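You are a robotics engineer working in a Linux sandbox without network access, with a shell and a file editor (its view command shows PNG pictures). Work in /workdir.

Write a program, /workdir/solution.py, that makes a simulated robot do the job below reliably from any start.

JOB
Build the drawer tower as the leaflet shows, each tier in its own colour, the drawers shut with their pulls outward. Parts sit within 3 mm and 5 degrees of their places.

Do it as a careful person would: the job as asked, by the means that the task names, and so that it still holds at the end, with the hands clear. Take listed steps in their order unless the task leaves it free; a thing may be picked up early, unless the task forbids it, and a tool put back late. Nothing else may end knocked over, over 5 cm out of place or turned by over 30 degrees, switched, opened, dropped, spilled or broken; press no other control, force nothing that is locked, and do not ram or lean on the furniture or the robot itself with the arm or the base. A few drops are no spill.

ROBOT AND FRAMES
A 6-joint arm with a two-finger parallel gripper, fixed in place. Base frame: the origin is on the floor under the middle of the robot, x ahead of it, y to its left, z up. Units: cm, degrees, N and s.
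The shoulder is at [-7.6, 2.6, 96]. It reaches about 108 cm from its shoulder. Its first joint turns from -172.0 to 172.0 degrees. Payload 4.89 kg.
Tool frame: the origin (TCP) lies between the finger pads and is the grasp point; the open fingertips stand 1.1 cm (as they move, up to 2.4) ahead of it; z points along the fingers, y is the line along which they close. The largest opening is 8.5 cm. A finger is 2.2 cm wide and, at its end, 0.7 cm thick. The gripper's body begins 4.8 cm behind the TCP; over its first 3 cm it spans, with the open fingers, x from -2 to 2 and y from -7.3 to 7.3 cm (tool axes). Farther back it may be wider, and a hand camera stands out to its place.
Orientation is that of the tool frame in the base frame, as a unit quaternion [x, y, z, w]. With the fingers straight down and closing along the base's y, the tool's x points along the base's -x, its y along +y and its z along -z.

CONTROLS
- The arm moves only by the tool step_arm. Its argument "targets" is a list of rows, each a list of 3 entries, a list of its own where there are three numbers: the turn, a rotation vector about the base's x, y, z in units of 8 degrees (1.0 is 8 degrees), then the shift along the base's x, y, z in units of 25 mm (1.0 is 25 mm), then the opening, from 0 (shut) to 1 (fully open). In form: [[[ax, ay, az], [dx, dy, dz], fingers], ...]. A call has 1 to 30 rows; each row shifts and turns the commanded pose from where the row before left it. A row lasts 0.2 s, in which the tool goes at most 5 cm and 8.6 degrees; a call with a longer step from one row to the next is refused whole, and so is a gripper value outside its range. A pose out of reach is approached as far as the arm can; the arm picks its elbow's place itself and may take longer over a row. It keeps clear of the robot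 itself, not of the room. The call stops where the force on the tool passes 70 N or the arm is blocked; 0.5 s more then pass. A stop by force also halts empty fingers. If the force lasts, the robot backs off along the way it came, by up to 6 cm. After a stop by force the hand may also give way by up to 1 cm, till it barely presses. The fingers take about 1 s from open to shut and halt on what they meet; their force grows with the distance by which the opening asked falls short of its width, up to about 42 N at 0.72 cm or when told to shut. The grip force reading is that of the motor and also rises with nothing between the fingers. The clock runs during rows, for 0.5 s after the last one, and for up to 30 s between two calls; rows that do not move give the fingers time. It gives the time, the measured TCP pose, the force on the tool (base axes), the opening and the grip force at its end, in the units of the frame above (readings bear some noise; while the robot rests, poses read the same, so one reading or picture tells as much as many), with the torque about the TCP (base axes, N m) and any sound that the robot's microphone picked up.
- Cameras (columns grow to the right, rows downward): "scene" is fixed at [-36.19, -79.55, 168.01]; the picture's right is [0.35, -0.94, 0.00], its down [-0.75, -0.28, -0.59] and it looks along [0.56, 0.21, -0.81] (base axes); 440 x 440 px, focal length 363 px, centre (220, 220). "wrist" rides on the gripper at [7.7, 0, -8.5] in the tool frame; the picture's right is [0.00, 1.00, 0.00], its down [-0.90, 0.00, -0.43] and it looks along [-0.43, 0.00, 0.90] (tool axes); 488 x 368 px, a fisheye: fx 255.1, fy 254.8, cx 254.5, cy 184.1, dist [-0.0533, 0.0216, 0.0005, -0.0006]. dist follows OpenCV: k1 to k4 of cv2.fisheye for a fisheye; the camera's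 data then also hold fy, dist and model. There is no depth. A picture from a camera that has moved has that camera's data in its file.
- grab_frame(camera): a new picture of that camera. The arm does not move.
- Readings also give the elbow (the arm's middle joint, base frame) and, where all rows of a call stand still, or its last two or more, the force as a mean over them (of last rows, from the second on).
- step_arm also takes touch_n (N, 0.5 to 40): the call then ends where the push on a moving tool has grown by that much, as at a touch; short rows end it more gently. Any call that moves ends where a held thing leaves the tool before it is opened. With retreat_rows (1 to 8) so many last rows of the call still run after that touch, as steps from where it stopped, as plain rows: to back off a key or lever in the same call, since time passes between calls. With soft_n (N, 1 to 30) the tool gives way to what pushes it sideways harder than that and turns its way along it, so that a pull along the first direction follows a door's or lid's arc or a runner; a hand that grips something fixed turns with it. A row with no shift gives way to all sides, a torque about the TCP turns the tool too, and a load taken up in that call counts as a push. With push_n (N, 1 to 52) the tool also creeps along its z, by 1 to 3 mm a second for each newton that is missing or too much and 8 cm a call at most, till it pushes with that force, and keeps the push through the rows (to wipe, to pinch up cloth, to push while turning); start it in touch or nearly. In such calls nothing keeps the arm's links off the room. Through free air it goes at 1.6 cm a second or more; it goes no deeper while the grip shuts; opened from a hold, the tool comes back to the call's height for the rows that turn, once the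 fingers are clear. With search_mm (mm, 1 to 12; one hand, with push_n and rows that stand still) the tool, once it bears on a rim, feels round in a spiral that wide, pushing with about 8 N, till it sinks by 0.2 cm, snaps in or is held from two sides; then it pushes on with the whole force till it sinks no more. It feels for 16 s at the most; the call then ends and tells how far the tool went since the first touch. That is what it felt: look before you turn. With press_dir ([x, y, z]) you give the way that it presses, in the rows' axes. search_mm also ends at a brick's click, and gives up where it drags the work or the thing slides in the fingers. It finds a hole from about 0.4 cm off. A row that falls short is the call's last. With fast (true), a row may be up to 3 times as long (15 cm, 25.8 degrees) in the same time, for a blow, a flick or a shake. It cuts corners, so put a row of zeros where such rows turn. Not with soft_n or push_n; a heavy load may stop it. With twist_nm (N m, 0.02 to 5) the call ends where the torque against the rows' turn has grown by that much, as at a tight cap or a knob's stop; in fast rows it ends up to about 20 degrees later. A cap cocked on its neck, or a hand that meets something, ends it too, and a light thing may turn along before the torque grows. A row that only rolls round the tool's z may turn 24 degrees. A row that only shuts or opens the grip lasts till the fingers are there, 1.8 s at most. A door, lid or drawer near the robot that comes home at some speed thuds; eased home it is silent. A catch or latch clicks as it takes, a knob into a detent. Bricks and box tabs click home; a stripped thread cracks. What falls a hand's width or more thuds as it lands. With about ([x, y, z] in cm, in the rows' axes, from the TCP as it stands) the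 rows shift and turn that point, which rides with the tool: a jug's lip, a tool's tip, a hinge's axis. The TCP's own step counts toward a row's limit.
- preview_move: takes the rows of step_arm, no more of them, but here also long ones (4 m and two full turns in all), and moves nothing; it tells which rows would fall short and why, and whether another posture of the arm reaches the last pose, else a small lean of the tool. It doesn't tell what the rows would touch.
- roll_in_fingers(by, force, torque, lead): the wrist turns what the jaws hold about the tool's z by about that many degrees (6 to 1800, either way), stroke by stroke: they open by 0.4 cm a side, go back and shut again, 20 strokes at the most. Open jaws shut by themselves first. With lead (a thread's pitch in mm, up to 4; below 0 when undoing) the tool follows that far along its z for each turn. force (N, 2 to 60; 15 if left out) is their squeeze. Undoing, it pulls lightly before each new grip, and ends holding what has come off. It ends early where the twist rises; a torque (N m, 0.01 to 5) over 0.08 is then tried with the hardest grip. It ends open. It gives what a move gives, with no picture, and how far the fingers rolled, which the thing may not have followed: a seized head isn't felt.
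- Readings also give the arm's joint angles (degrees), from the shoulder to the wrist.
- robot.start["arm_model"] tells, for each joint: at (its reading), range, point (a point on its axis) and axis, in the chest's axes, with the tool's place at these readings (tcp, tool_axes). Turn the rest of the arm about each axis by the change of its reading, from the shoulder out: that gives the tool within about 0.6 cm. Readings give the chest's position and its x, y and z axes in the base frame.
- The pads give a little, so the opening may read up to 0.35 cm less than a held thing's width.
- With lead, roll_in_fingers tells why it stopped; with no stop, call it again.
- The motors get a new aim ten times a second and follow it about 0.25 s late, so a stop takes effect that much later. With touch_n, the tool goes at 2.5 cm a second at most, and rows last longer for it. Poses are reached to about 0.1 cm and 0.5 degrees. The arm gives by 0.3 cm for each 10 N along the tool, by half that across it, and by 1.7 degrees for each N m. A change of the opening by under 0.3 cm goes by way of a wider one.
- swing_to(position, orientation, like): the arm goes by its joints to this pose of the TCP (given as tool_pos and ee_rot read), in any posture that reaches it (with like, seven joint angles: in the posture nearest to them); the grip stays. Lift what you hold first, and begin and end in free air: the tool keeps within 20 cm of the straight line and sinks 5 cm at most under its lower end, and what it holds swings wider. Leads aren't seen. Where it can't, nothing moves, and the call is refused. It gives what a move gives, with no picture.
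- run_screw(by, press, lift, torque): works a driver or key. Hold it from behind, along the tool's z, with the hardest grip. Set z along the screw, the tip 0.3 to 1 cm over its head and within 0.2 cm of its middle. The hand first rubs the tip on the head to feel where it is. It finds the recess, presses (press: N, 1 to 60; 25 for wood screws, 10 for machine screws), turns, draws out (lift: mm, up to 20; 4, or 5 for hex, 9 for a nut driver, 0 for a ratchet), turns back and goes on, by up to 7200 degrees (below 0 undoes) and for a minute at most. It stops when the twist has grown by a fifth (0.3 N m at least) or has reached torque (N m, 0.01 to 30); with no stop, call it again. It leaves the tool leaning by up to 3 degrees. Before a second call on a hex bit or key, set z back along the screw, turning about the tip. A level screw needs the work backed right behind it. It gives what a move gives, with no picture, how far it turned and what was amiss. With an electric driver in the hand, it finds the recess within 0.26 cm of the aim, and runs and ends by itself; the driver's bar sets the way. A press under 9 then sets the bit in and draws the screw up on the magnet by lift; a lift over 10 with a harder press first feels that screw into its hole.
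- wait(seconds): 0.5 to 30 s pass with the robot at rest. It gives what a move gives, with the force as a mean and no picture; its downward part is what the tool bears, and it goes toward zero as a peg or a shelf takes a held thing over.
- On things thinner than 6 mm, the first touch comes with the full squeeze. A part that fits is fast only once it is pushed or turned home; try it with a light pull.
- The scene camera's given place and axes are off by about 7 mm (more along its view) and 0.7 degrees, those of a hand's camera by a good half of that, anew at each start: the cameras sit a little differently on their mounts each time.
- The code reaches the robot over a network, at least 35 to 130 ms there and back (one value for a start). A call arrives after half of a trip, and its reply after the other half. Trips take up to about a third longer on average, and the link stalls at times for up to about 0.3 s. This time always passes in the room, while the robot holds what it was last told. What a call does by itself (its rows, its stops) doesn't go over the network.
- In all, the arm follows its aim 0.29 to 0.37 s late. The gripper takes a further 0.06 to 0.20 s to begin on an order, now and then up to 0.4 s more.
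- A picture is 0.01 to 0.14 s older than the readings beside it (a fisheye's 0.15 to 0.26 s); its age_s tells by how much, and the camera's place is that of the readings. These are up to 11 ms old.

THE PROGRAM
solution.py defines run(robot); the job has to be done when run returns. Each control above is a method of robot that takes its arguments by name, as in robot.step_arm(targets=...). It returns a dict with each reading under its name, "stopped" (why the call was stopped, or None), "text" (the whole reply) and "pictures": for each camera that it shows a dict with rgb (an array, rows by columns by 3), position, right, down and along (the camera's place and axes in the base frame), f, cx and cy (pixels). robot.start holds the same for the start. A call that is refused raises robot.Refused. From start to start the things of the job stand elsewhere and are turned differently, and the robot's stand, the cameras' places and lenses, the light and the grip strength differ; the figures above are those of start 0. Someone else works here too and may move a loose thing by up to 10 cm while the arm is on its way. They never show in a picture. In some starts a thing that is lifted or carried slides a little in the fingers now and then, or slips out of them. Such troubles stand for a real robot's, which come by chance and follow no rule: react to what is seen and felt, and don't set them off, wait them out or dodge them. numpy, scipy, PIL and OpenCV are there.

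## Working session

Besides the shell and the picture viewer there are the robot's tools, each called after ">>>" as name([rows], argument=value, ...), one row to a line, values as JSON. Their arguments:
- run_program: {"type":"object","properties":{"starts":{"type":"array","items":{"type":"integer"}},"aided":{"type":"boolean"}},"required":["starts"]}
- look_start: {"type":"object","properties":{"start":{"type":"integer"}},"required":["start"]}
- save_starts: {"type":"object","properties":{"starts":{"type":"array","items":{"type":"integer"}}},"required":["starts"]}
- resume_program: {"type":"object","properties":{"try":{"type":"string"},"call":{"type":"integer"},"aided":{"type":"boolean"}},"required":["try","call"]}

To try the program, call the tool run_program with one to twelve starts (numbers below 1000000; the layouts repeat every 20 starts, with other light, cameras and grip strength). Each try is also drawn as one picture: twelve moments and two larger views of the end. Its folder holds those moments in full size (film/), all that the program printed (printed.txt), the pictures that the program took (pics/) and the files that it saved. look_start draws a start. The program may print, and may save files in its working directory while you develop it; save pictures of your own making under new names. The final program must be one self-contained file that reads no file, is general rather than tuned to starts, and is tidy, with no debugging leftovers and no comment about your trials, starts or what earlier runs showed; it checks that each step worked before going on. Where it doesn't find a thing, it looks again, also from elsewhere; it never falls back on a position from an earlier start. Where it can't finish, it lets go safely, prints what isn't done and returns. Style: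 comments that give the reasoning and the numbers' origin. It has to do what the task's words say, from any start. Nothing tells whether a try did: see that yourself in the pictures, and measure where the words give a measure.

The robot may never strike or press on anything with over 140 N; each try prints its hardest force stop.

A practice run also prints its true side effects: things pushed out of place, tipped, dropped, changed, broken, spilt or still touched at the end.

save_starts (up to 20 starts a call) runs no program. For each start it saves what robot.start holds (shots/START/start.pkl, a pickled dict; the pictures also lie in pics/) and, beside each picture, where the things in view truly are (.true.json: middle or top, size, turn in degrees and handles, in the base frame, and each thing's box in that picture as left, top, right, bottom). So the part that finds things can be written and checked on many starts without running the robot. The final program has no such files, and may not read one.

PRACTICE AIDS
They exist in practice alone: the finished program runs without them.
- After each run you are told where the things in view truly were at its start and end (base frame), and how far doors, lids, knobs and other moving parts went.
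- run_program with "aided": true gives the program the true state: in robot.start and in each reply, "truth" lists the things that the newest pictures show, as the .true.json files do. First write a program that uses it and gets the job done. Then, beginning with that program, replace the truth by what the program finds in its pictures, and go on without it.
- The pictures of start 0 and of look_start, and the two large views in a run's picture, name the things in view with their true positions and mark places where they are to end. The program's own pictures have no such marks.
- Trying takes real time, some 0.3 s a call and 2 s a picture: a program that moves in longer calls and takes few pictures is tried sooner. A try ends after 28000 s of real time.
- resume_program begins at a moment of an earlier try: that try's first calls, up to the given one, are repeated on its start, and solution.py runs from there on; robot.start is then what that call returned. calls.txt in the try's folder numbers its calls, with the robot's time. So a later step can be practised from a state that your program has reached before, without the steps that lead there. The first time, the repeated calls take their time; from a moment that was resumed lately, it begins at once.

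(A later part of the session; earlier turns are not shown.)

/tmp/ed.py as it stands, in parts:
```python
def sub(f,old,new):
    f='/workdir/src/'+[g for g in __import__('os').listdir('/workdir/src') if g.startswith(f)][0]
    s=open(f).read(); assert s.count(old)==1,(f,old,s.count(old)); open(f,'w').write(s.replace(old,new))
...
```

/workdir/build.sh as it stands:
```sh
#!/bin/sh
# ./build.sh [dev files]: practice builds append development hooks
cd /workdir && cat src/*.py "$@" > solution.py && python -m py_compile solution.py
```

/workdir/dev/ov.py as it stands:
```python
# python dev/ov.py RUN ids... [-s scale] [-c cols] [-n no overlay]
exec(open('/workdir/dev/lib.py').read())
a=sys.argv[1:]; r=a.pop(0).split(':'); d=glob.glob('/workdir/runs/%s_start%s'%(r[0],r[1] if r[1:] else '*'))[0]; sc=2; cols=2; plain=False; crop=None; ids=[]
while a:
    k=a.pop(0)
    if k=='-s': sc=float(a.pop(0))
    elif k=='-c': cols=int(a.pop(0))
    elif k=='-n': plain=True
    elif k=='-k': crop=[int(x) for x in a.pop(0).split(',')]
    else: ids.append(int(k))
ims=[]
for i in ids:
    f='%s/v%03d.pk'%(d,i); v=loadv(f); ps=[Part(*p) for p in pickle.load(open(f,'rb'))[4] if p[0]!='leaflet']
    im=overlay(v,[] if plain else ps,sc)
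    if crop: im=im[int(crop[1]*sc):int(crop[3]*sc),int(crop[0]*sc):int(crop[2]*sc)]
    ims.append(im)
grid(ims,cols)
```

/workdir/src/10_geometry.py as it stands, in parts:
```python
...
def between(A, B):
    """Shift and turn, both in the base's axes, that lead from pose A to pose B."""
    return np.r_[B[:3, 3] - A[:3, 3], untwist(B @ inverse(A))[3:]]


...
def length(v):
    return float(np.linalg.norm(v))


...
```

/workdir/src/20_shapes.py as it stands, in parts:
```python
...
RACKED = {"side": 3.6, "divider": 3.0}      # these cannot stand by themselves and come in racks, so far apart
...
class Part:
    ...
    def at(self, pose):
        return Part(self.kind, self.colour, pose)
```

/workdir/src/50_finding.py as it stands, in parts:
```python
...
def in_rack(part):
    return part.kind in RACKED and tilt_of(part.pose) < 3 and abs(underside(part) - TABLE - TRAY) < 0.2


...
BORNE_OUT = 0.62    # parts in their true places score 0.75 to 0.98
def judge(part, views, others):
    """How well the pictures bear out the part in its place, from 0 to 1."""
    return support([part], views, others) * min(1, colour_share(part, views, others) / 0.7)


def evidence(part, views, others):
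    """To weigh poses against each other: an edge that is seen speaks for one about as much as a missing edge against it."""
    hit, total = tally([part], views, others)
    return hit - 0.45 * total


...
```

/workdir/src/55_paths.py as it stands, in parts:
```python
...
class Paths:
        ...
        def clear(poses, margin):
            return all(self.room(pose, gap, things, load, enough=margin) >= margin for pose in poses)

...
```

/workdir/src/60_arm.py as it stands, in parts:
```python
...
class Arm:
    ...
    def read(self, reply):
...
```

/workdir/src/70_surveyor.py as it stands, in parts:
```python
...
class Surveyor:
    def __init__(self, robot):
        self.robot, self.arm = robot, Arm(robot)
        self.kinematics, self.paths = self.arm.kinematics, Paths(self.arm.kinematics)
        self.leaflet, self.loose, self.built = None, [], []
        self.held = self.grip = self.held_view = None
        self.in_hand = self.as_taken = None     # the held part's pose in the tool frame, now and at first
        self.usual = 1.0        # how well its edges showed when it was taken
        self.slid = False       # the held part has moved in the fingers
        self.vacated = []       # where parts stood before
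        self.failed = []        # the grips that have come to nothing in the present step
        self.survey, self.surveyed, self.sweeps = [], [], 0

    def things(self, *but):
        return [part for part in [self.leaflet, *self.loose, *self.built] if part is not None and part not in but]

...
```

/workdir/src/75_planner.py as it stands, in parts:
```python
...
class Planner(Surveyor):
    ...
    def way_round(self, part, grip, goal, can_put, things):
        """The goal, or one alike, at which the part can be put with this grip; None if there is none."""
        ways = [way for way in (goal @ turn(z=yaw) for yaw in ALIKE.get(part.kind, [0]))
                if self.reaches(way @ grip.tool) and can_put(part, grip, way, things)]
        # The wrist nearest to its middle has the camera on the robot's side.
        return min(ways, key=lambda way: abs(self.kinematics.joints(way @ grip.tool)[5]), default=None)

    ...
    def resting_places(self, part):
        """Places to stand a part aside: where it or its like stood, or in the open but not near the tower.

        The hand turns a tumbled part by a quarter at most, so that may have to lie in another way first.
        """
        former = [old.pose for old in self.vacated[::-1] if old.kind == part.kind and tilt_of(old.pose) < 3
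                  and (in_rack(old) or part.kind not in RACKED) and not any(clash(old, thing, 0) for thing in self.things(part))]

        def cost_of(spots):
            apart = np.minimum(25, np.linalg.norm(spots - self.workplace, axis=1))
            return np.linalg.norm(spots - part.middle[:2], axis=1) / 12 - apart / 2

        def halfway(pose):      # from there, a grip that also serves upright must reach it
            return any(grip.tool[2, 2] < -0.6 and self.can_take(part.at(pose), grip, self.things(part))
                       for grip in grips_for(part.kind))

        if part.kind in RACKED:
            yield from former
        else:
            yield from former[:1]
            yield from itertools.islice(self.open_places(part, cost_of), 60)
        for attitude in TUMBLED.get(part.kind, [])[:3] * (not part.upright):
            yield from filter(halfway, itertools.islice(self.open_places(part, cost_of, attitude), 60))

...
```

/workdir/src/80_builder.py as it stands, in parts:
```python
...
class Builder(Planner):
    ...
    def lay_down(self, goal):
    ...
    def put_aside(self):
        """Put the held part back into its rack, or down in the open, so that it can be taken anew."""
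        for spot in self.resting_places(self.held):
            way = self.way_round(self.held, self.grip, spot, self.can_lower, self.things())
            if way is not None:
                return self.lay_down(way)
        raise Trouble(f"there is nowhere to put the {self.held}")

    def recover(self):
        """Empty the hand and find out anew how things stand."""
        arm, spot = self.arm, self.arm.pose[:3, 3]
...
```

```bash
cd /workdir; cat src/50_finding.py src/65_grips.py
```

```text
# ---------------------------------------------------------------------------
# Finding: pictures are laid flat onto level planes, where templates are slid over them.
# ---------------------------------------------------------------------------

class Chart:
    """Maps of colours and of edges, for any height, averaged over the views."""

    DIRECTIONS = 12

    def __init__(self, views, spots, margin, cell, hiders=()):
        """It covers the spots and `margin` around them. What the `hiders` hide is left out."""
        self.views, self.cell, self.hiders, self.layers = views, cell, hiders, {}
        spots = np.atleast_2d(spots)[:, :2]
        axes = [np.arange(a - margin, b + margin, cell) for a, b in zip(spots.min(0), spots.max(0))]
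        self.xy = np.stack(np.meshgrid(*axes, indexing="ij"), -1)
        self.free = [view.uncovered() for view in views]

    def layer(self, z):
        """Keys are the colours' names, the numbers of the edges' directions, and "seen"."""
        if z not in self.layers:
            size, sums = self.xy.shape[:2], collections.defaultdict(float)
            points = np.c_[self.xy.reshape(-1, 2), np.full(np.prod(size), z)]
            for view, free in zip(self.views, self.free):
                uv, inside = view.project(points)
                for part in self.hiders:
                    back, outline = inverse(part.pose), part.shape.outline + [[-0.4], [0.4]]
                    inside &= ~ray_blocked(carry(back, view.camera[:3, 3]), carry(back, points), outline)
                uv = uv.reshape(*size, 2).astype(np.float32)
                seen = inside.reshape(size) * cv2.remap(free, uv, None, cv2.INTER_NEAREST)
                # A view counts less the farther off and the more aslant it is.
                rays = points - view.camera[:3, 3]
                weight = (seen * (30 * rays[:, 2] / (rays ** 2).sum(1)).reshape(size) ** 4).astype(np.float32)
                if weight.any():
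                    sums["seen"] += weight
                    for key, value in self.features(view.colours(uv)):
                        sums[key] += weight * value
            total = sums.pop("seen", np.zeros(size, np.float32))
            self.layers[z] = collections.defaultdict(lambda: 0 * total, seen=total)
            self.layers[z].update({key: value / (total + 1e-6) for key, value in sums.items()})
        return self.layers[z]

    def features(self, flat):
        for colour, mask in colour_masks(flat).items():
            yield colour, cv2.blur(mask.astype(np.float32), (3, 3))
        gx, gy = (cv2.Sobel(flat, -1, *order, scale=1 / 8) for order in ((0, 1), (1, 0)))
        cosine, sine = (cv2.GaussianBlur(part.sum(2), (0, 0), 0.8) for part in (gx * gx - gy * gy, 2 * gx * gy))
        for i in range(self.DIRECTIONS):
            angle = 2 * np.pi * i / self.DIRECTIONS
            across = np.maximum(0, -float(np.cos(angle)) * cosine - float(np.sin(angle)) * sine)
            strength = across / (across + 0.02 ** 2)
            # Only edges within some 20 degrees of this direction count.
            yield i, strength * (across / (np.hypot(cosine, sine) + 1e-9)) ** 2

    def places(self, template, yaws, count):
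        """The best places (score, pose) for a template of rows (x, y, z, colour or direction, weight)."""
        xy = np.array([row[:2] for row in template])
        margin = int(np.linalg.norm(xy, axis=1).max() / self.cell) + 2
        padded, size, peaks = {}, self.xy.shape[:2], []
        for yaw in yaws:
            score = np.zeros(size, np.float32)
            offsets = np.round(xy @ turn(z=yaw)[:2, :2].T / self.cell).astype(int) + margin
            for (i, j), (_, _, z, feature, weight) in zip(offsets, template):
                if not isinstance(feature, str):
                    feature = round((feature + yaw) * self.DIRECTIONS / 180) % self.DIRECTIONS
                key = round(z), feature, weight
                if key not in padded:
                    padded[key] = np.pad(np.float32(weight) * self.layer(round(z))[feature], margin)
                score += padded[key][i:i + size[0], j:j + size[1]]
            cells = np.argwhere((score == cv2.dilate(score, np.ones((7, 7)))) & (score > 0.6 * score.max()))
            peaks += [(score[i, j], *self.xy[i, j], yaw) for i, j in cells]
        best = []
        for score, x, y, yaw in sorted(peaks, reverse=True):
            if all(np.hypot(x - b[1], y - b[2]) > 1.6 or abs(wrap(yaw - b[3])) > 25 for b in best):
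                best.append((score, x, y, yaw))
                if len(best) == count:
                    break
        return [(score, shift(x, y) @ turn(z=yaw)) for score, x, y, yaw in best]


# The leaflet is an A3 sheet that leans back by 30 degrees. These are its coloured pictures and
# some blank spots, in cm to the right of and up from the middle of its lower edge.
LEAFLET_MARKS = {
    "blue": [(10, 4.5), (14.5, 3), (9, 7), (-4, 6), (-16, 4.7), (-8, 14), (8, 13.5), (16, 13.5), (0, 13.3)],
    "pink": [(14.2, 6.2), (-4, 2.3), (-2.8, 7.7), (-13, 8.5), (-16, 1.8), (-16, 11), (-8, 11), (0, 11), (8, 11),
             (16, 11), (-16, 21), (-8, 20.3), (0, 20.5), (8, 20), (16.5, 19.8)],
    "white": [(3, 5), (-9.5, 5), (18.5, 4), (12, 28.5), (-12, 2), (4, 12), (-4, 13), (12, 12), (-4, 19), (4, 19)]}


def find_leaflet(views, hub):
    """The leaflet, or None unless at least half of its marks are seen."""
    template = [(a, b * 0.5, TABLE + b * 0.866, colour, 1 / 34)
                for colour, marks in LEAFLET_MARKS.items() for a, b in marks]
    for share, pose in Chart(views, hub, 130, 0.8).places(template, range(-180, 180, 3), 30):
        # The kit has the same colours. But the leaflet stands behind it and faces the robot, to be read.
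        away = pose[:2, 3] - hub[:2]
        if share > 0.5 and length(away) > 70 and away @ pose[:2, 1] > 0.75 * length(away):
            return Part("leaflet from afar", "white", shift(z=TABLE) @ pose @ turn(x=-30))
    return None


def resting(kind, attitude):
    """The pose of a part in this attitude, with its middle over the origin, between table and tray."""
    shape = SHAPES[kind]
    middle, lowest = carry(attitude, shape.middle), carry(attitude, shape.corners)[:, 2].min()
    return shift(-middle[0], -middle[1], TABLE + TRAY / 2 - lowest) @ attitude


def template_of(part):
    """The level edges and the coloured spots that the part shows from above."""
    shape, rows = part.shape, []
    eye = carry(inverse(part.pose), part.middle + [0, 0, 200])
    points, along = carry(part.pose, shape.points), shape.along @ part.pose[:3, :3].T
    keep = (shape.outer & (np.abs(along[:, 2]) < 0.1) & (shape.outward @ part.pose[2, :3] > 0)
            & ~ray_blocked(eye, shape.probes, shape.boxes))
    for point, way in zip(points[keep], along[keep]):
        if all(length(point - row[:3]) > 0.9 for row in rows):
            rows.append((*point, np.degrees(np.arctan2(way[1], way[0]))))
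    spots = carry(part.pose, shape.spots[~ray_blocked(eye, shape.spots, shape.boxes)])
    colour = part.colour
    if colour == "white":       # in shade it is as grey as the trays, so only faces in full light count
        spots, colour = spots[box_distance(carry(inverse(part.pose), spots - [0, 0, 0.04]), shape.boxes) < 0], "bright"
    spots = spots[spots[:, 2] > TABLE + 0.45]
    spots = spots[::len(spots) // 24 + 1]
    # The few edges across a long part tell more than the many along it.
    counts = collections.Counter(round(row[3]) % 180 for row in rows)
    weights = np.array([counts[round(row[3]) % 180] ** -0.6 for row in rows])
    return ([(*row, 0.6 * weight / weights.sum()) for row, weight in zip(rows, weights)]
            + [(*spot, colour, 0.4 / len(spots)) for spot in spots])


def clash(a, b, slack):
    """Would the two parts reach into each other's outlines by more than `slack`, or be one and the same?"""
    return length(a.middle - b.middle) < 1.5 or any(
        (box_distance(carry(inverse(q.pose) @ p.pose, p.shape.balls[:, :3]), q.shape.outline) - p.shape.balls[:, 3]).min() < -slack
        for p, q in ((a, b), (b, a)))


def shown(part, view, others=()):
    """The share of the part that the view should show."""
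    return view.visible(carry(part.pose, part.shape.balls[::3, :3]), others).mean()


def nearest_views(part, views, count):
    """The views that show most of the part, and largest."""
    return sorted(views, key=lambda view: shown(part, view) / length(part.middle - view.camera[:3, 3]))[-count:]


def underside(part):
    """Height of the surface on which the part stands."""
    return carry(part.pose, part.shape.corners)[:, 2].min() - {"base": FEET, "side": 0.1}.get(part.kind, 0) * part.upright


def in_rack(part):
    return part.kind in RACKED and tilt_of(part.pose) < 3 and abs(underside(part) - TABLE - TRAY) < 0.2


def levelled(part, level=None):
    """The part's pose with its underside at this level, or else on the table or a tray, whichever is nearer."""
    height = underside(part) - TABLE
    return shift(z=(TRAY * (height > TRAY / 2) if level is None else level) - height) @ part.pose


BORNE_OUT = 0.62    # parts in their true places score 0.75 to 0.98


def judge(part, views, others):
    """How well the pictures bear out the part in its place, from 0 to 1."""
    return support([part], views, others) * min(1, colour_share(part, views, others) / 0.7)


def evidence(part, views, others):
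    """To weigh poses against each other: an edge that is seen speaks for one about as much as a missing edge against it."""
    hit, total = tally([part], views, others)
    return hit - 0.45 * total


def face_about(part, views, others):
    """Only a pull, a low wall or an opening tells front from back, so weigh both ways, over all views so far."""
    if not part.upright:    # from farther off, an open side looks like a closed one
        views = [view for view in views if length(part.middle - view.camera[:3, 3]) < 26]
    elif part.kind in ALIKE:
        return
    centre = shift(z=part.shape.middle[2])
    twin = part.at(part.pose @ centre @ turn(*180 * np.round(part.pose[2, :3])) @ inverse(centre))
    part.facing += evidence(part, views, others) - evidence(twin, views, others)
    if part.facing < 0:
        part.pose, part.facing = twin.pose, -part.facing


def likely_places(kind, colour, chart, attitude):
    """Poses at which the chart looks like such a part in this attitude, best first."""
    model = Part(kind, colour, resting(kind, attitude))
    yaws = range(0, 360 // len(ALIKE.get(kind, [0])) if model.upright else 360, 5)
    return [pose @ model.pose for _, pose in chart.places(template_of(model), yaws, 40)]


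def settled(guess, views, others, across=0.7):
    """The guess fitted to the views, on the table or on a tray, whichever they bear out better."""
    levels = (0, TRAY)
    if guess.kind in RACKED and tilt_of(guess.pose) < 20:       # the racks stand on a tray
        levels = (TRAY,)
    elif guess.kind in RACKED and abs(guess.pose[2, 1]) > 0.7 and len(views) == 1:     # on end and seen edge-on
        levels = (None,)
    tries = [guess.at(levelled(guess, level)) for level in levels]
    for part in tries:
        fit([part], views, others, resting_frame(part), (1, 1, 0.02, 1e-3, 1e-3, 6), (across, 0.7, 0, 0, 0, 4), (3, 2, 2))
    return max(tries, key=lambda part: support([part], views, others))


def propped(part, views, others):
    """The part as it is or, if the views clearly bear that out better, with one side propped up."""
    frame, tries = resting_frame(part), [part]
    for axis, angle in itertools.product("xy", (-12, -6, 6, 12)):
        tries.append(settled(part.at(frame @ turn(**{axis: angle}) @ inverse(frame) @ part.pose), views, others))
        fit(tries[-1:], views, others, resting_frame(tries[-1]), (0.3, 0.3, 0.3, 3, 3, 2), (0, 0, 0.3, 3, 3, 0))
    return max(tries, key=lambda trial: support([trial], views, others) + 0.08 * (trial is part))


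def confirm(kind, colour, count, choices, views, others, fallen):
    """Fit the first few guesses that lie clear of the `others`; returns up to `count` true parts.

    Each of the choices is a list of poses in one attitude. A `fallen` part may lie on a rim or on its neighbour.
    """
    def possible(part):     # what little shows of a place that is mostly hidden would fit almost anything
        return not any(clash(part, other, slack + 0.3) for other in others) and any(shown(part, view, others) > 0.35 for view in views)

    slack, scored, found = 1.0 if fallen and kind not in RACKED else 0.3, [], []
    for poses in choices:
        for guess in itertools.islice(filter(possible, (Part(kind, colour, pose) for pose in poses)), 3 + 3 * count):
            near = nearest_views(guess, views, 4)
            across = 1.3 if kind in RACKED else 0.7     # the chart may take a thin part's lower edge for its upper one
            part = settled(guess, near, others, across)
            if judge(part, near, others) > 0.4:     # from nearer by, a second fit may get it right
                part = max(part, settled(part, near, others, across), key=lambda part: support([part], near, others))
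                if fallen and not in_rack(part):
                    part = propped(part, near, others)
                face_about(part, nearest_views(part, views, 6), others)
                log("  guess", part, part.middle, round(tilt_of(part.pose)), round(judge(part, near, others), 2), round(evidence(part, near, others), 1)) if fallen else None
                if judge(part, near, others) > BORNE_OUT:
                    scored.append((evidence(part, near, others), part))
    for _, part in sorted(scored, key=lambda pair: -pair[0]):
        if len(found) < count and not any(clash(part, other, slack) for other in found + others):
            found.append(part)
    return found


def bare_spots(views, around, reach, things, vacated):
    """A measure for points: how far inside the bare table they lie, or inside a `vacated` part's place."""
    chart = Chart(views, around, reach, 0.5, things)
    layer, size = chart.layer(TABLE), chart.xy.shape[:2]

    def distance(part):
        cells = np.dstack([chart.xy, np.full(size, part.middle[2])]).reshape(-1, 3)
        return box_distance(carry(inverse(part.pose), cells), part.shape.outline).reshape(size)

    shaded = np.min([distance(part) for part in things], 0) < 4       # shadows have edges too
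    plain = np.max([layer[i] for i in range(chart.DIRECTIONS)], 0) < 0.5
    bare = np.where(shaded, layer["bright"] > 0.7, (layer["bright"] > 0.85) & plain)
    for part in vacated:
        on_table = underside(part) < TABLE + TRAY / 2       # on a tray, its rim may be hidden right behind the part
        bare |= distance(part) < (np.where(layer["seen"] > 0, 1.5, 3) if on_table else 0.5)
    bare = np.pad(cv2.morphologyEx(bare.astype(np.uint8), cv2.MORPH_CLOSE, np.ones((2, 2)))[1:-1, 1:-1], 1)
    inside = cv2.distanceTransform(bare, cv2.DIST_L2, 5) * chart.cell

    def depth(points):
        index = np.round((points[..., :2] - chart.xy[0, 0]) / chart.cell).astype(int).clip(0, np.array(size) - 1)
        return inside[index[..., 0], index[..., 1]]
    return depth


# ---------------------------------------------------------------------------
# Where the parts belong, and where they can be held.
# ---------------------------------------------------------------------------

def floor_of(tier):
    """Height above the table of the surface on which tier 0, 1, 2 or the top's load (3) stands."""
    return FEET + tier * TIER + PLATE


DRAWER_Y = -0.15    # shut, as the leaflet's view from above shows it: 1 mm short of the back wall
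SMALL_X = 3.1       # midway between the deck's middle rib and a side

WIDE_PLACE = shift(0, DRAWER_Y, floor_of(0))

# The leaflet's steps 1 to 11: kind, colour and place in the tower's frame.
STEPS = [
    ("base", "pink", shift(z=FEET)),
    *[("side", "pink", shift(x, 0, floor_of(0))) for x in (-SIDE_X, SIDE_X)],
    ("wide drawer", "pink", WIDE_PLACE),
    *[("divider", "yellow", shift(x, DRAWER_Y, floor_of(0) + 0.28)) for x in (-GROOVE_X, GROOVE_X)],
    ("deck", "white", shift(z=FEET + TIER)),
    *[("side", "white", shift(x, 0, floor_of(1))) for x in (-SIDE_X, SIDE_X)],
    ("deck", "blue", shift(z=FEET + 2 * TIER)),
    *[("side", "blue", shift(x, 0, floor_of(2))) for x in (-SIDE_X, SIDE_X)],
    ("top", "blue", shift(z=FEET + 3 * TIER)),
    *[("small drawer", colour, shift(x, DRAWER_Y, floor_of(tier)))
      for tier, colour in ((1, "white"), (2, "blue")) for x in (-SMALL_X, SMALL_X)],
    ("cup", "pink", shift(3.265, 2.09, floor_of(3))),
]

# For each kind: the lowest point that the fingertips may reach (x, y, z), the axis along which the
# fingers close, the width between them, and a cost for being off balance.
BACK_WALL = [(x, 4.815, 1.9, "y", 0.37, abs(x) / 2) for x in (0, -3, 3)]
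HOLDS = {
    "base": BACK_WALL,
    "deck": BACK_WALL,
    "top": [(0.86, 1.25, 0.9, "x", 0.34, 0), (0.86, -1.85, 0.9, "x", 0.34, 0.3), (2.9, -0.29, 0.9, "y", 0.34, 0.8),
            (-1.3, 4.455, 0.9, "y", 0.31, 2), (-1.3, -4.455, 0.9, "y", 0.31, 2)],
    "side": [(0, y, 1.8, "x", 0.87, abs(y) / 2) for y in (0, -2.5, 2.5)],
    "divider": [(0, y, 2.25, "x", 0.3, abs(y)) for y in (0, -2, 2)],
    "wide drawer": [(0, -4.54, 2.87, "y", 0.25, 0), (-3.9, -4.54, 2.0, "y", 0.25, 2), (3.9, -4.54, 2.0, "y", 0.25, 2),
                    (0, 4.54, 2.0, "y", 0.25, 0), (-5.84, 0, 2.0, "x", 0.25, 1), (5.84, 0, 2.0, "x", 0.25, 1)],
    # The higher hold passes over a tray's rim.
    "small drawer": [(0, y, z, "x", 5.8, abs(y) / 6 + 2 * (z - 1.3)) for y in (0, -3.2, 3.2) for z in (1.3, 1.9)]
                    + [(x, 4.54, 2.0, "y", 0.25, 2 + abs(x)) for x in (0, -0.9, 0.9)]
                    + [(0, -4.54, 2.87, "y", 0.25, 2.5),
                       (-2.755, 0, 2.0, "x", 0.25, 1.5), (2.755, 0, 2.0, "x", 0.25, 1.5)],
    "cup": [(0, 0, 3.2, axis, 4.2, 0) for axis in "xy"],
}

# A side that lies flat is pinched across its height by the fingertips' corners, which fit between its lower tabs.
# A quarter turn of the hand then stands it on its end, where the other holds can be reached.
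FLAT_SIDE = (-0.3, 0, WALL / 2, "z", WALL, 0)

PEEP = 5.0      # gap through which the camera sees a part between the fingers
BALANCED = 4.1  # a drawer that stands out less than this has its weight on the deck
HEADROOM = 7.0  # the hand rises so far to come clear of a side
# How far a part must rise to be out of its rack, and how far it sinks into its place in the tower.
LIFT = {"side": 6.5, "divider": 4.5, "base": 3, "deck": 3, "top": 3, "wide drawer": 3, "small drawer": 3, "cup": 3}
LEAD_IN = {"side": 0.7, "divider": 3.87, "deck": 0.7, "top": 0.7, "wide drawer": 4.6, "cup": 1.6}


class Grip:
    """The tool's pose in a part's frame, with the fingers' gap when holding it, coming to it and leaving it.

    The hand leans only about the line along which the fingers close. Where that does not reach a far side,
    the fingers come askew by `tip` and so tip the side, as far as its tabs' play in the rack allows.
    """

    def __init__(self, hold, heading, lean, tip=0):
        x, y, z, axis, self.width, cost = hold
        self.cost = cost + abs(lean) / 10 + abs(tip) / 2 + (lean > 30) / 2     # from low down, the camera sees less
        tabs = 1.4 * (axis == "z")
        self.open, self.let_go = min(WIDEST, self.width + tabs + 1.6 + abs(tip) / 8), self.width + tabs + 1.0
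        # The tips move ahead as they close, so the shut fingers decide. Leaning, one of their corners dips.
        fingers = pointing(heading, lean) @ shift(z=-tip_ahead(self.width))
        if axis == "z":
            self.tool = shift(x, y, z) @ turn(y=90) @ fingers @ shift(-1.1 * np.sign(lean))
        else:
            self.tool = shift(x, y, z + 1.1 * abs(np.sin(np.radians(lean)))) @ fingers
        self.taking = turn(y=tip) @ self.tool


@functools.cache
def grips_for(kind):
    """All grips, best first."""
    def too_deep(grip):     # a box that reaches in behind the pads makes the fingers curl
        points = carry(inverse(grip.tool), SHAPES[kind].points)
        return grip.width > 1 and (points[np.abs(points[:, 0]) < 2, 2] < tip_ahead(grip.width) - 4.5).any()

    tips = range(-12, 13, 4) if kind == "side" else [0]
    leans = range(-170, 181, 10) if kind in TUMBLED and kind != "side" else range(-50, 51, 10)
    grips = [Grip(hold, (90 if hold[3] == "x" else 0) + side, lean, tip)
             for hold in HOLDS[kind] for side in (0, 180) for lean in leans for tip in tips]
    if kind == "side":
        grips += [Grip(FLAT_SIDE, heading, lean) for heading in (90, 270) for lean in (-45, -37, -53, 37)]
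    return sorted(itertools.filterfalse(too_deep, grips), key=lambda grip: grip.cost)
```

```bash
cd /workdir; grep -h "guess" runs/05[789]_*/log.txt | awk '{print}' | grep side | sort | uniq | awk '{print $0}' | grep -E " 7[89]\.[0-9]+ *\]| 80\.[0-9]+ *\]" | head -40; sed -n 1,200p src/20_shapes.py | grep -n -A12 "TUMBLED"
```

```text
  guess pink side [ 36.52 -39.83  79.95] 90 0.59 8.9
  guess pink side [ 36.52 -39.83  79.95] 90 0.86 14.4
  guess pink side [ 36.78 -75.58  80.45] 90 0.41 1.7
  guess pink side [ 39.67 -55.15  79.95] 90 0.42 -0.9
  guess pink side [ 40.46 -34.7   79.95] 90 0.53 2.7
  guess pink side [ 40.79 -52.3   80.45] 90 0.48 2.6
  guess pink side [ 41.14 -52.06  79.95] 90 0.42 1.6
  guess pink side [ 41.45 -63.09  79.95] 90 0.53 3.9
  guess pink side [ 42.52 -52.46  80.45] 90 0.57 5.2
  guess pink side [ 42.7  -52.41  80.45] 90 0.57 3.8
  guess pink side [ 43.98 -67.28  79.95] 90 0.62 9.1
  guess pink side [ 43.98 -67.28  79.95] 90 0.85 13.1
  guess pink side [ 46.12 -53.73  79.95] 90 0.44 -0.2
  guess pink side [ 53.18 -44.47  80.18] 84 0.54 6.6
  guess pink side [ 55.67 -35.68  79.95] 90 0.55 3.5
  guess pink side [ 55.82 -35.22  80.45] 90 0.4 0.6
  guess pink side [ 56.07 -35.45  80.45] 90 0.63 2.7
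  guess pink side [ 56.74 -28.94  79.95] 90 0.46 0.7
  guess pink side [ 56.79 -30.78  80.45] 90 0.47 1.0
  guess pink side [ 56.97 -39.18  80.45] 90 0.48 4.5
  guess pink side [ 57.44 -29.62  79.95] 90 0.46 0.6
  guess pink side [ 57.49 -29.08  79.95] 90 0.42 -1.0
  guess pink side [ 57.79 -27.95  80.09] 95 0.52 4.0
  guess pink side [ 58.31 -27.03  80.45] 90 0.4 -1.6
  guess pink side [ 58.38 -40.5   80.45] 90 0.44 -0.0
  guess pink side [ 58.74 -57.92  79.95] 90 0.43 0.6
  guess pink side [ 59.51 -16.42  79.95] 90 0.43 2.0
  guess pink side [ 60.09 -28.89  80.45] 90 0.43 -0.6
  guess pink side [ 60.73 -24.69  80.39] 102 0.89 17.8
  guess pink side [ 60.89 -24.77  80.55] 82 0.63 7.9
  guess pink side [ 62.12 -17.37  80.45] 90 0.48 1.6
  guess pink side [ 62.13 -31.71  80.45] 90 0.5 3.6
  guess pink side [ 62.29 -31.65  80.37] 82 0.48 2.8
  guess pink side [ 62.32 -30.66  79.95] 90 0.55 3.5
  guess pink side [ 66.03 -28.23  80.45] 90 0.5 2.9
  guess pink side [68.89 14.4  80.98] 104 0.72 8.7
  guess pink side [71.93 12.38 79.94] 89 0.67 7.2
  guess white side [  5.1  -63.09  79.95] 90 0.48 0.6
  guess white side [  6.87 -62.73  79.95] 90 0.71 3.9
  guess white side [  7.07 -62.78  80.45] 90 0.63 2.7
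150:TUMBLED = {"small drawer": [ON_BACK, turn(y=90) @ ON_BACK, turn(y=-90) @ ON_BACK, turn(y=180)],
151-           "wide drawer": [ON_BACK], "cup": [ON_BACK],
152-           "side": [turn(x=90), turn(y=-90)]}       # on its end, and flat
153-
154-
155-class Part:
156-    def __init__(self, kind, colour, pose):
157-        self.kind, self.colour, self.shape, self.pose = kind, colour, SHAPES[kind], pose
158-        self.facing = 0.0       # how much speaks for this end being the front
159-        self.place = None       # in the tower's frame, once it is built in
160-
161-    def __str__(self):
162-        return f"{self.colour} {self.kind}"
```

```bash
cd /workdir; cat dev/e51.py; cat dev/hook.py; grep -v guess runs/059_start1135/log.txt | sed -n 1,200p | cut -c1-150 | tail -70
```

```text
# practice only: let the pink sides fall flat, and let the recovery find them and build them in
def drop_side(b, rng):
    parts = [p for p in b.loose if (p.kind, p.colour) == ('side', 'pink') and p.upright]
    aim = b.kinematics.spot(rng.uniform(60, 85), b.ahead + rng.uniform(-30, 30), 0)[:2]
    cost = lambda spots: np.linalg.norm(spots - aim, axis=1) / 3
    for spot in itertools.islice(b.open_places(Part('cup', 'pink', np.eye(4)), cost, widest=0), 200):
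        spot = shift(z=1.0) @ spot @ turn(z=rng.uniform(0, 180))
        plan = b.plan(parts, spot, b.can_lower)
        if plan and clearance(np.array([[*spot[:3, 3], 0]]), b.things(), 7) >= 7: break
    else:
        log('TEST no way'); return
    b.pick(*plan[:2])
    b.go(shift(z=3) @ plan[2] @ inverse(b.in_hand))
    b.arm.line(shift(z=1) @ plan[2] @ turn(y=15) @ inverse(b.in_hand), stride=.5, touch_n=4)
    b.held = None; b.arm.set_fingers(8); b.arm.line(shift(z=7) @ b.arm.aim, stride=1.)
    b.recover()
    log('TEST fallen', [(str(p), p.middle.round(1), p.pose[2, :3].round(2), round(p.facing)) for p in b.loose if not p.upright], b.lacking())

def build(b):
    b.persist(b.take_stock)
    rng = np.random.default_rng(int(abs(b.loose[0].middle[0]) * 1000))
    while len(b.built) < 1: b.persist(lambda: b.add(*STEPS[0]), b.recover)
    drop_side(b, rng); drop_side(b, rng)
    for _ in range(8):
        if len(b.built) < 3:
            log("STEP", len(b.built), b.arm.reply["time"], "call", b.robot.n); note(b, 'x%d.st' % _)
            b.persist(lambda: b.add(*STEPS[len(b.built)]), b.recover)
Builder.build = build


import pickle, os, time as _time
np.set_printoptions(precision=2,suppress=True,linewidth=170)
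_look=Builder.look; _n=[0]
def _l(self):
    v=_look(self); _n[0]+=1
    pickle.dump((v.lens,v.tool,self.arm.gap,self.arm.mount.copy(),[(p.kind,p.colour,p.pose) for p in self.things()+([self.held] if self.held else [])],self.robot.__dict__.get('truth'),self.held is not None and (self.grip.width,self.grip.tool)),open('v%03d.pk'%_n[0],'wb')); v.id=_n[0]
    return v
Builder.look=_l
class Counted:
    def __init__(s,r,n=0): s.r=r; s.n=n; s.start=r.start; s.Refused=r.Refused
    def __getattr__(s,k):
        f=getattr(s.r,k)
        def g(**a):
            s.n+=1; r=f(**a)
            if k=='grab_frame': s.truth=r.get('truth')
            return r
        return g
class _P(pickle.Pickler):
    def persistent_id(s,o):
        if isinstance(o,Counted): return 'robot'
        if isinstance(o,Shape): return [k for k,v in SHAPES.items() if v is o][0]
        if isinstance(o,type) and o.__name__ in globals() and globals()[o.__name__] is o: return 'class '+o.__name__
        if isinstance(o,np.ndarray) and o.dtype==np.float32 and o.ndim==3: return 'image'
def save_state(b,name):
    _P(open(name,'wb')).dump((b,_n[0],b.robot.n))
def load_state(name,robot):
    r=Counted(robot)
    class U(pickle.Unpickler):
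        def persistent_load(s,k):
            return r if k=='robot' else None if k=='image' else globals()[k[6:]] if k.startswith('class ') else SHAPES[k]
    b,_n[0],r.n=U(open(name,'rb')).load()
    for v in b.survey: v.image=View(v.lens,v.mount).image
    b.failed=[]
    b.__dict__.pop('views',None); b.__dict__.setdefault('sweeps',1); b.__dict__.setdefault('slid',False); b.__dict__.setdefault('grip',None); b.__dict__.setdefault('failed',[]); b.__dict__.setdefault('as_taken',b.in_hand)
    return b
def note(b,name): save_state(b,name)
RESUME=None
_run=run
def run(robot):
    global Builder
    if RESUME:
        b=load_state(RESUME,robot); real=Builder
        def once(r):
            global Builder
            Builder=real
            if os.path.basename(RESUME)[0]=='t':
                try: b.recover()
                except Trouble as t: print('recover:',t); log('TROUBLE in recover',t)
            return b
        Builder=once; _run(b.robot)
    else: _run(Counted(robot))
  refit 25 pink side 0.88 0.0 [ 0.06  0.06  0.   -0.    0.   -0.02]
  gripped 0.92 22.8 [ 0.8  -0.69  0.05] [-0.02 -0.08  0.05  0.09 -0.11  0.27]
  lifted 0.92 [-0.16 -0.05 -0.19] 205.6
  edgewise 26 pink side 8 4.2 [ 0.05 -0.1   0.53]  [0.03 0.12 0.09]
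  refit 27 pink base 0.91 59.9 [ 0.    0.02 -0.    0.    0.    0.01]
  refit 30 blue top 0.95 32.7 [ 0.01  0.01  0.    0.    0.   -0.01]
  refit 28 pink wide drawer 0.89 14.2 [ 0.26 -0.01 -0.5  -0.   -0.    0.05]
  refit 30 blue small drawer 0.86 22.1 [ 0.02  0.   -0.    0.    0.    0.18]
  refit 29 white small drawer 0.85 14.5 [0.34 0.2  0.51 0.   0.   1.2 ]
around [ 42.89 -54.77  77.  ] 3 lacking []
search: lacking []
TEST fallen [('pink side', array([ -0.3, -85. ,  75.4]), array([ 1., -0., -0.]), 0), ('pink side', array([ 43.4, -53.3,  75.4]), array([ 1., -0.,  0.]
STEP 1 242.8 call 113
place 5771 -7.0 85.5 -94 15 1.0
place 5762 -6.4 72.0 -92 -45 0.7
place 5759 -6.0 54.0 -52 0 0.5
  refit 31 pink side 0.87 13.2 [ 0.01 -0.06  0.01  0.   -0.    0.11]
  gripped 4.62 22.5 [ 0.19 -0.16  0.15] [-0.02  0.04 -0.07 -0.15  0.09 -0.1 ]
  taken 32 pink side 0.8 [ 0.02  0.02  0.05  0.02  0.03 -0.01]
  lifted 4.62 [ 0.38  0.19 -0.37] 271.5
  held 33 pink side 0.8 0.72 0.77  [-0.05 -0.02  0.02 -0.04  0.03  0.12]
  held 34 pink side 0.8 0.8 0.85  [-0.02  0.01 -0.03 -0.04  0.08 -0.01]
  refit 35 pink side 0.09 15.3 [ 0.47 -0.38  0.   -0.    0.    2.72]
TROUBLE the pink side does not stand where it was put call 137 293.3
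  refit 36 pink base 0.85 63.3 [ 0.01  0.01  0.   -0.   -0.   -0.01]
  refit 38 blue top 0.88 38.2 [-0.01  0.   -0.    0.    0.    0.  ]
  refit 37 blue small drawer 0.38 20.6 [ 0.01 -0.02  0.    0.   -0.    0.26]
  refit 39 white small drawer 0.83 18.5 [-0.3  -0.18 -0.5  -0.    0.   -1.17]
  refit 37 pink side 0.38 13.2 [-0.33 -0.33 -0.5   0.   -0.    2.91]
around [ 29.26 -47.39  77.  ] 3 lacking [('small drawer', 'blue'), ('side', 'pink')]
  refit 41 white small drawer 0.88 6.9 [ 0.06  0.05 -0.01 -0.    0.    1.36]
  refit 40 pink cup 0.8 0.0 [-0.3   0.09 -0.   -0.   -0.   -0.59]
  refit 42 blue side 0.84 0.0 [-0.    0.07  0.   -0.    0.   -0.05]
  refit 40 blue side 0.85 0.0 [-0.06  0.06 -0.   -0.   -0.    0.01]
  refit 42 white side 0.84 0.0 [-0.    0.06 -0.01 -0.   -0.   -0.06]
  refit 42 white side 0.86 0.0 [-0.03  0.04 -0.01 -0.   -0.   -0.03]
  refit 40 yellow divider 0.89 0.0 [-0.12 -0.01  0.   -0.    0.    0.5 ]
  refit 40 yellow divider 0.89 0.0 [-0.08  0.04  0.   -0.    0.    0.2 ]
around [ 26.51 -96.01  77.  ] 3 lacking [('small drawer', 'blue'), ('side', 'pink')]
  refit 44 blue top 0.91 48.4 [-0.01 -0.02 -0.    0.    0.    0.02]
  refit 49 blue deck 0.89 45.4 [-0.03  0.01  0.   -0.   -0.   -0.03]
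  refit 44 white deck 0.96 64.1 [-0.01 -0.04 -0.01  0.   -0.   -0.03]
  refit 49 pink wide drawer 0.86 15.6 [-0.25  0.02  0.5   0.   -0.    0.01]
  refit 47 blue small drawer 0.89 17.0 [ 0.02  0.   -0.   -0.    0.    0.04]
  refit 47 white small drawer 0.89 20.3 [ 0.07  0.08 -0.    0.    0.    1.34]
  refit 48 white small drawer 0.85 9.1 [-0.06 -0.16 -0.   -0.   -0.    0.25]
  refit 47 pink cup 0.92 0.0 [ 0.14 -0.29 -0.5  -0.   -0.    0.14]
  refit 47 blue side 0.95 0.0 [ 0.01 -0.02 -0.01 -0.   -0.   -0.13]
  refit 47 blue side 0.88 0.0 [ 0.05 -0.01  0.   -0.    0.   -0.2 ]
  refit 47 yellow divider 0.85 0.0 [ 0.08  0.03 -0.    0.   -0.   -0.1 ]
  refit 47 yellow divider 0.88 0.0 [ 0.05  0.01 -0.    0.    0.   -0.31]
  refit 47 pink side 0.96 0.0 [ 0.    0.01 -0.   -0.    0.    0.11]
search: lacking [('small drawer', 'blue'), ('side', 'pink')]
place 7634 -9.6 60.0 -64 0 3.2
  refit 51 pink side 0.87 11.7 [ 0.05 -0.01 -0.01 -0.    0.   -0.08]
  gripped 4.62 22.6 [ 0.12  0.09 -0.07] [-0.05  0.07 -0.02  0.03 -0.21  0.  ]
  taken 52 pink side 0.7 [ 0.   -0.09 -0.01 -0.2   0.14 -0.13]
  lifted 4.62 [ 0.34 -0.02 -0.22] 412.0
  held 53 pink side 0.7 0.75 0.8  [-0.06 -0.01  0.03  0.03 -0.07  0.04]
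TROUBLE the hand met something on its way call 183 422.6
place 7634 -9.6 60.0 -64 0 3.2
TROUBLE the hand met something on its way call 185 430.4
place 7634 -9.6 60.0 -64 0 3.2
TROUBLE the hand met something on its way call 187 438.1
place 7634 -9.6 60.0 -64 0 3.2
TROUBLE the hand met something on its way call 189 446.4
place 7634 -9.6 60.0 -64 0 3.2
TROUBLE the hand met something on its way call 191 454.1
place 7634 -9.6 60.0 -64 0 3.2
TROUBLE the hand met something on its way call 193 461.9
```

```bash
cd /workdir; python dev/ov.py 059:1135 32 34 35 37 38 53; ls runs/059_start1135 | head -5
```

```text
calls.txt
film
film.png
log.txt
pics
```

View /workdir/v/a.png

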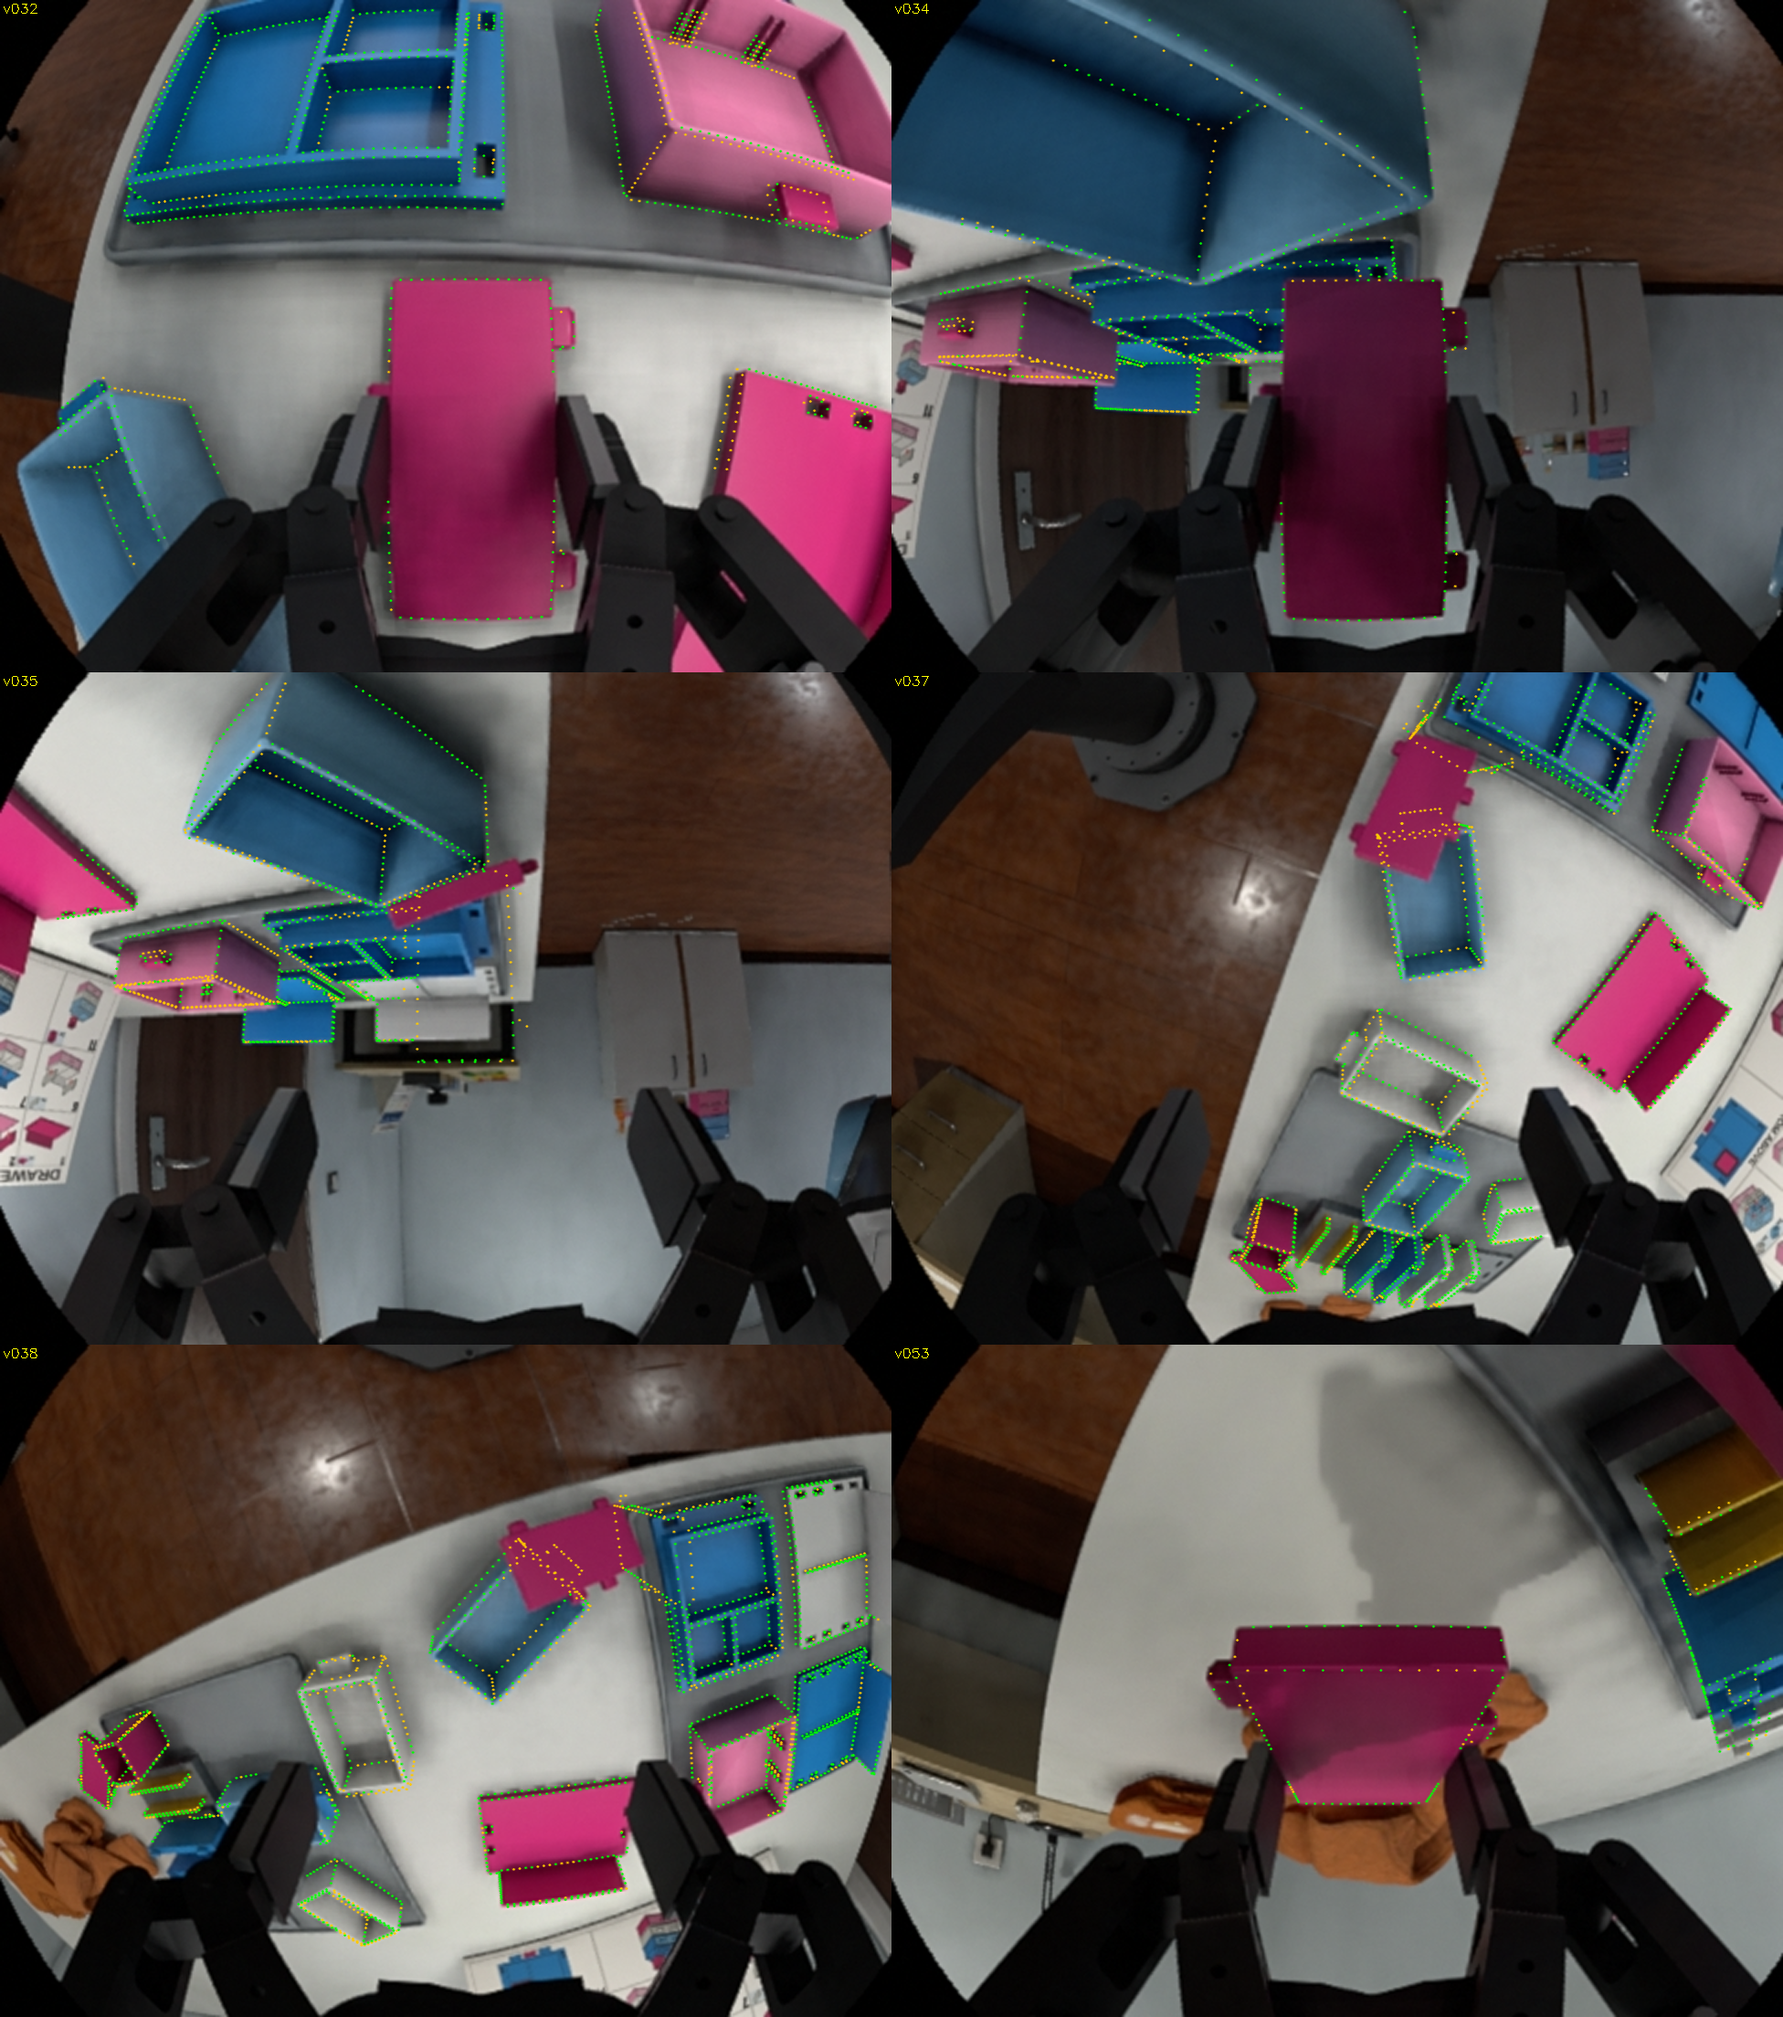

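```bash
cd /workdir; cat dev/ed.py; cat > /tmp/p.py <<'EOF'
exec(open('dev/ed.py').read())
sub('50','''                if judge(part, near, others) > BORNE_OUT:
                    scored.append((evidence(part, near, others), part))
''','''                # Out of its rack, a thin part has so few edges that other things may happen to fit them.
                stray = kind in RACKED and not in_rack(part)
                if judge(part, near, others) > BORNE_OUT and not (stray and evidence(part, near, others) < 10):
                    scored.append((evidence(part, near, others), part))
''')
sub('75','''[:3] * (not part.upright):''','''[:3] * (not part.upright or part is self.held):''')
sub('80','''        for spot in self.resting_places(self.held):
            way = self.way_round(self.held, self.grip, spot, self.can_lower, self.things())
            if way is not None:
                return self.lay_down(way)
''','''        for spot in self.resting_places(self.held):
            if in_rack(self.held.at(spot)) or all(length(between(spot, tried)[:2]) > 6 for tried in self.barred):
                way = self.way_round(self.held, self.grip, spot, self.can_lower, self.things())
                if way is not None:
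                    self.barred.append(spot)
                    self.lay_down(way)
                    return self.barred.clear()
''')
sub('70','''        self.survey, self.surveyed''','''        self.barred = []        # where the held part could not be put down
        self.survey, self.surveyed''')
EOF
python /tmp/p.py; ./build.sh dev/hook.py; rm -rf old/src_060; cp -r src old/src_060
```

```text
def sub(f,old,new):
    f='/workdir/src/'+[g for g in __import__('os').listdir('/workdir/src') if g.startswith(f)][0]
    s=open(f).read(); assert s.count(old)==1,(f,old,s.count(old)); open(f,'w').write(s.replace(old,new))
def span(f,a,b,new):
    f='/workdir/src/'+[g for g in __import__('os').listdir('/workdir/src') if g.startswith(f)][0]
    s=open(f).read(); i=s.index(a); j=s.index(b,i) if b else len(s); open(f,'w').write(s[:i]+new+s[j:])
```

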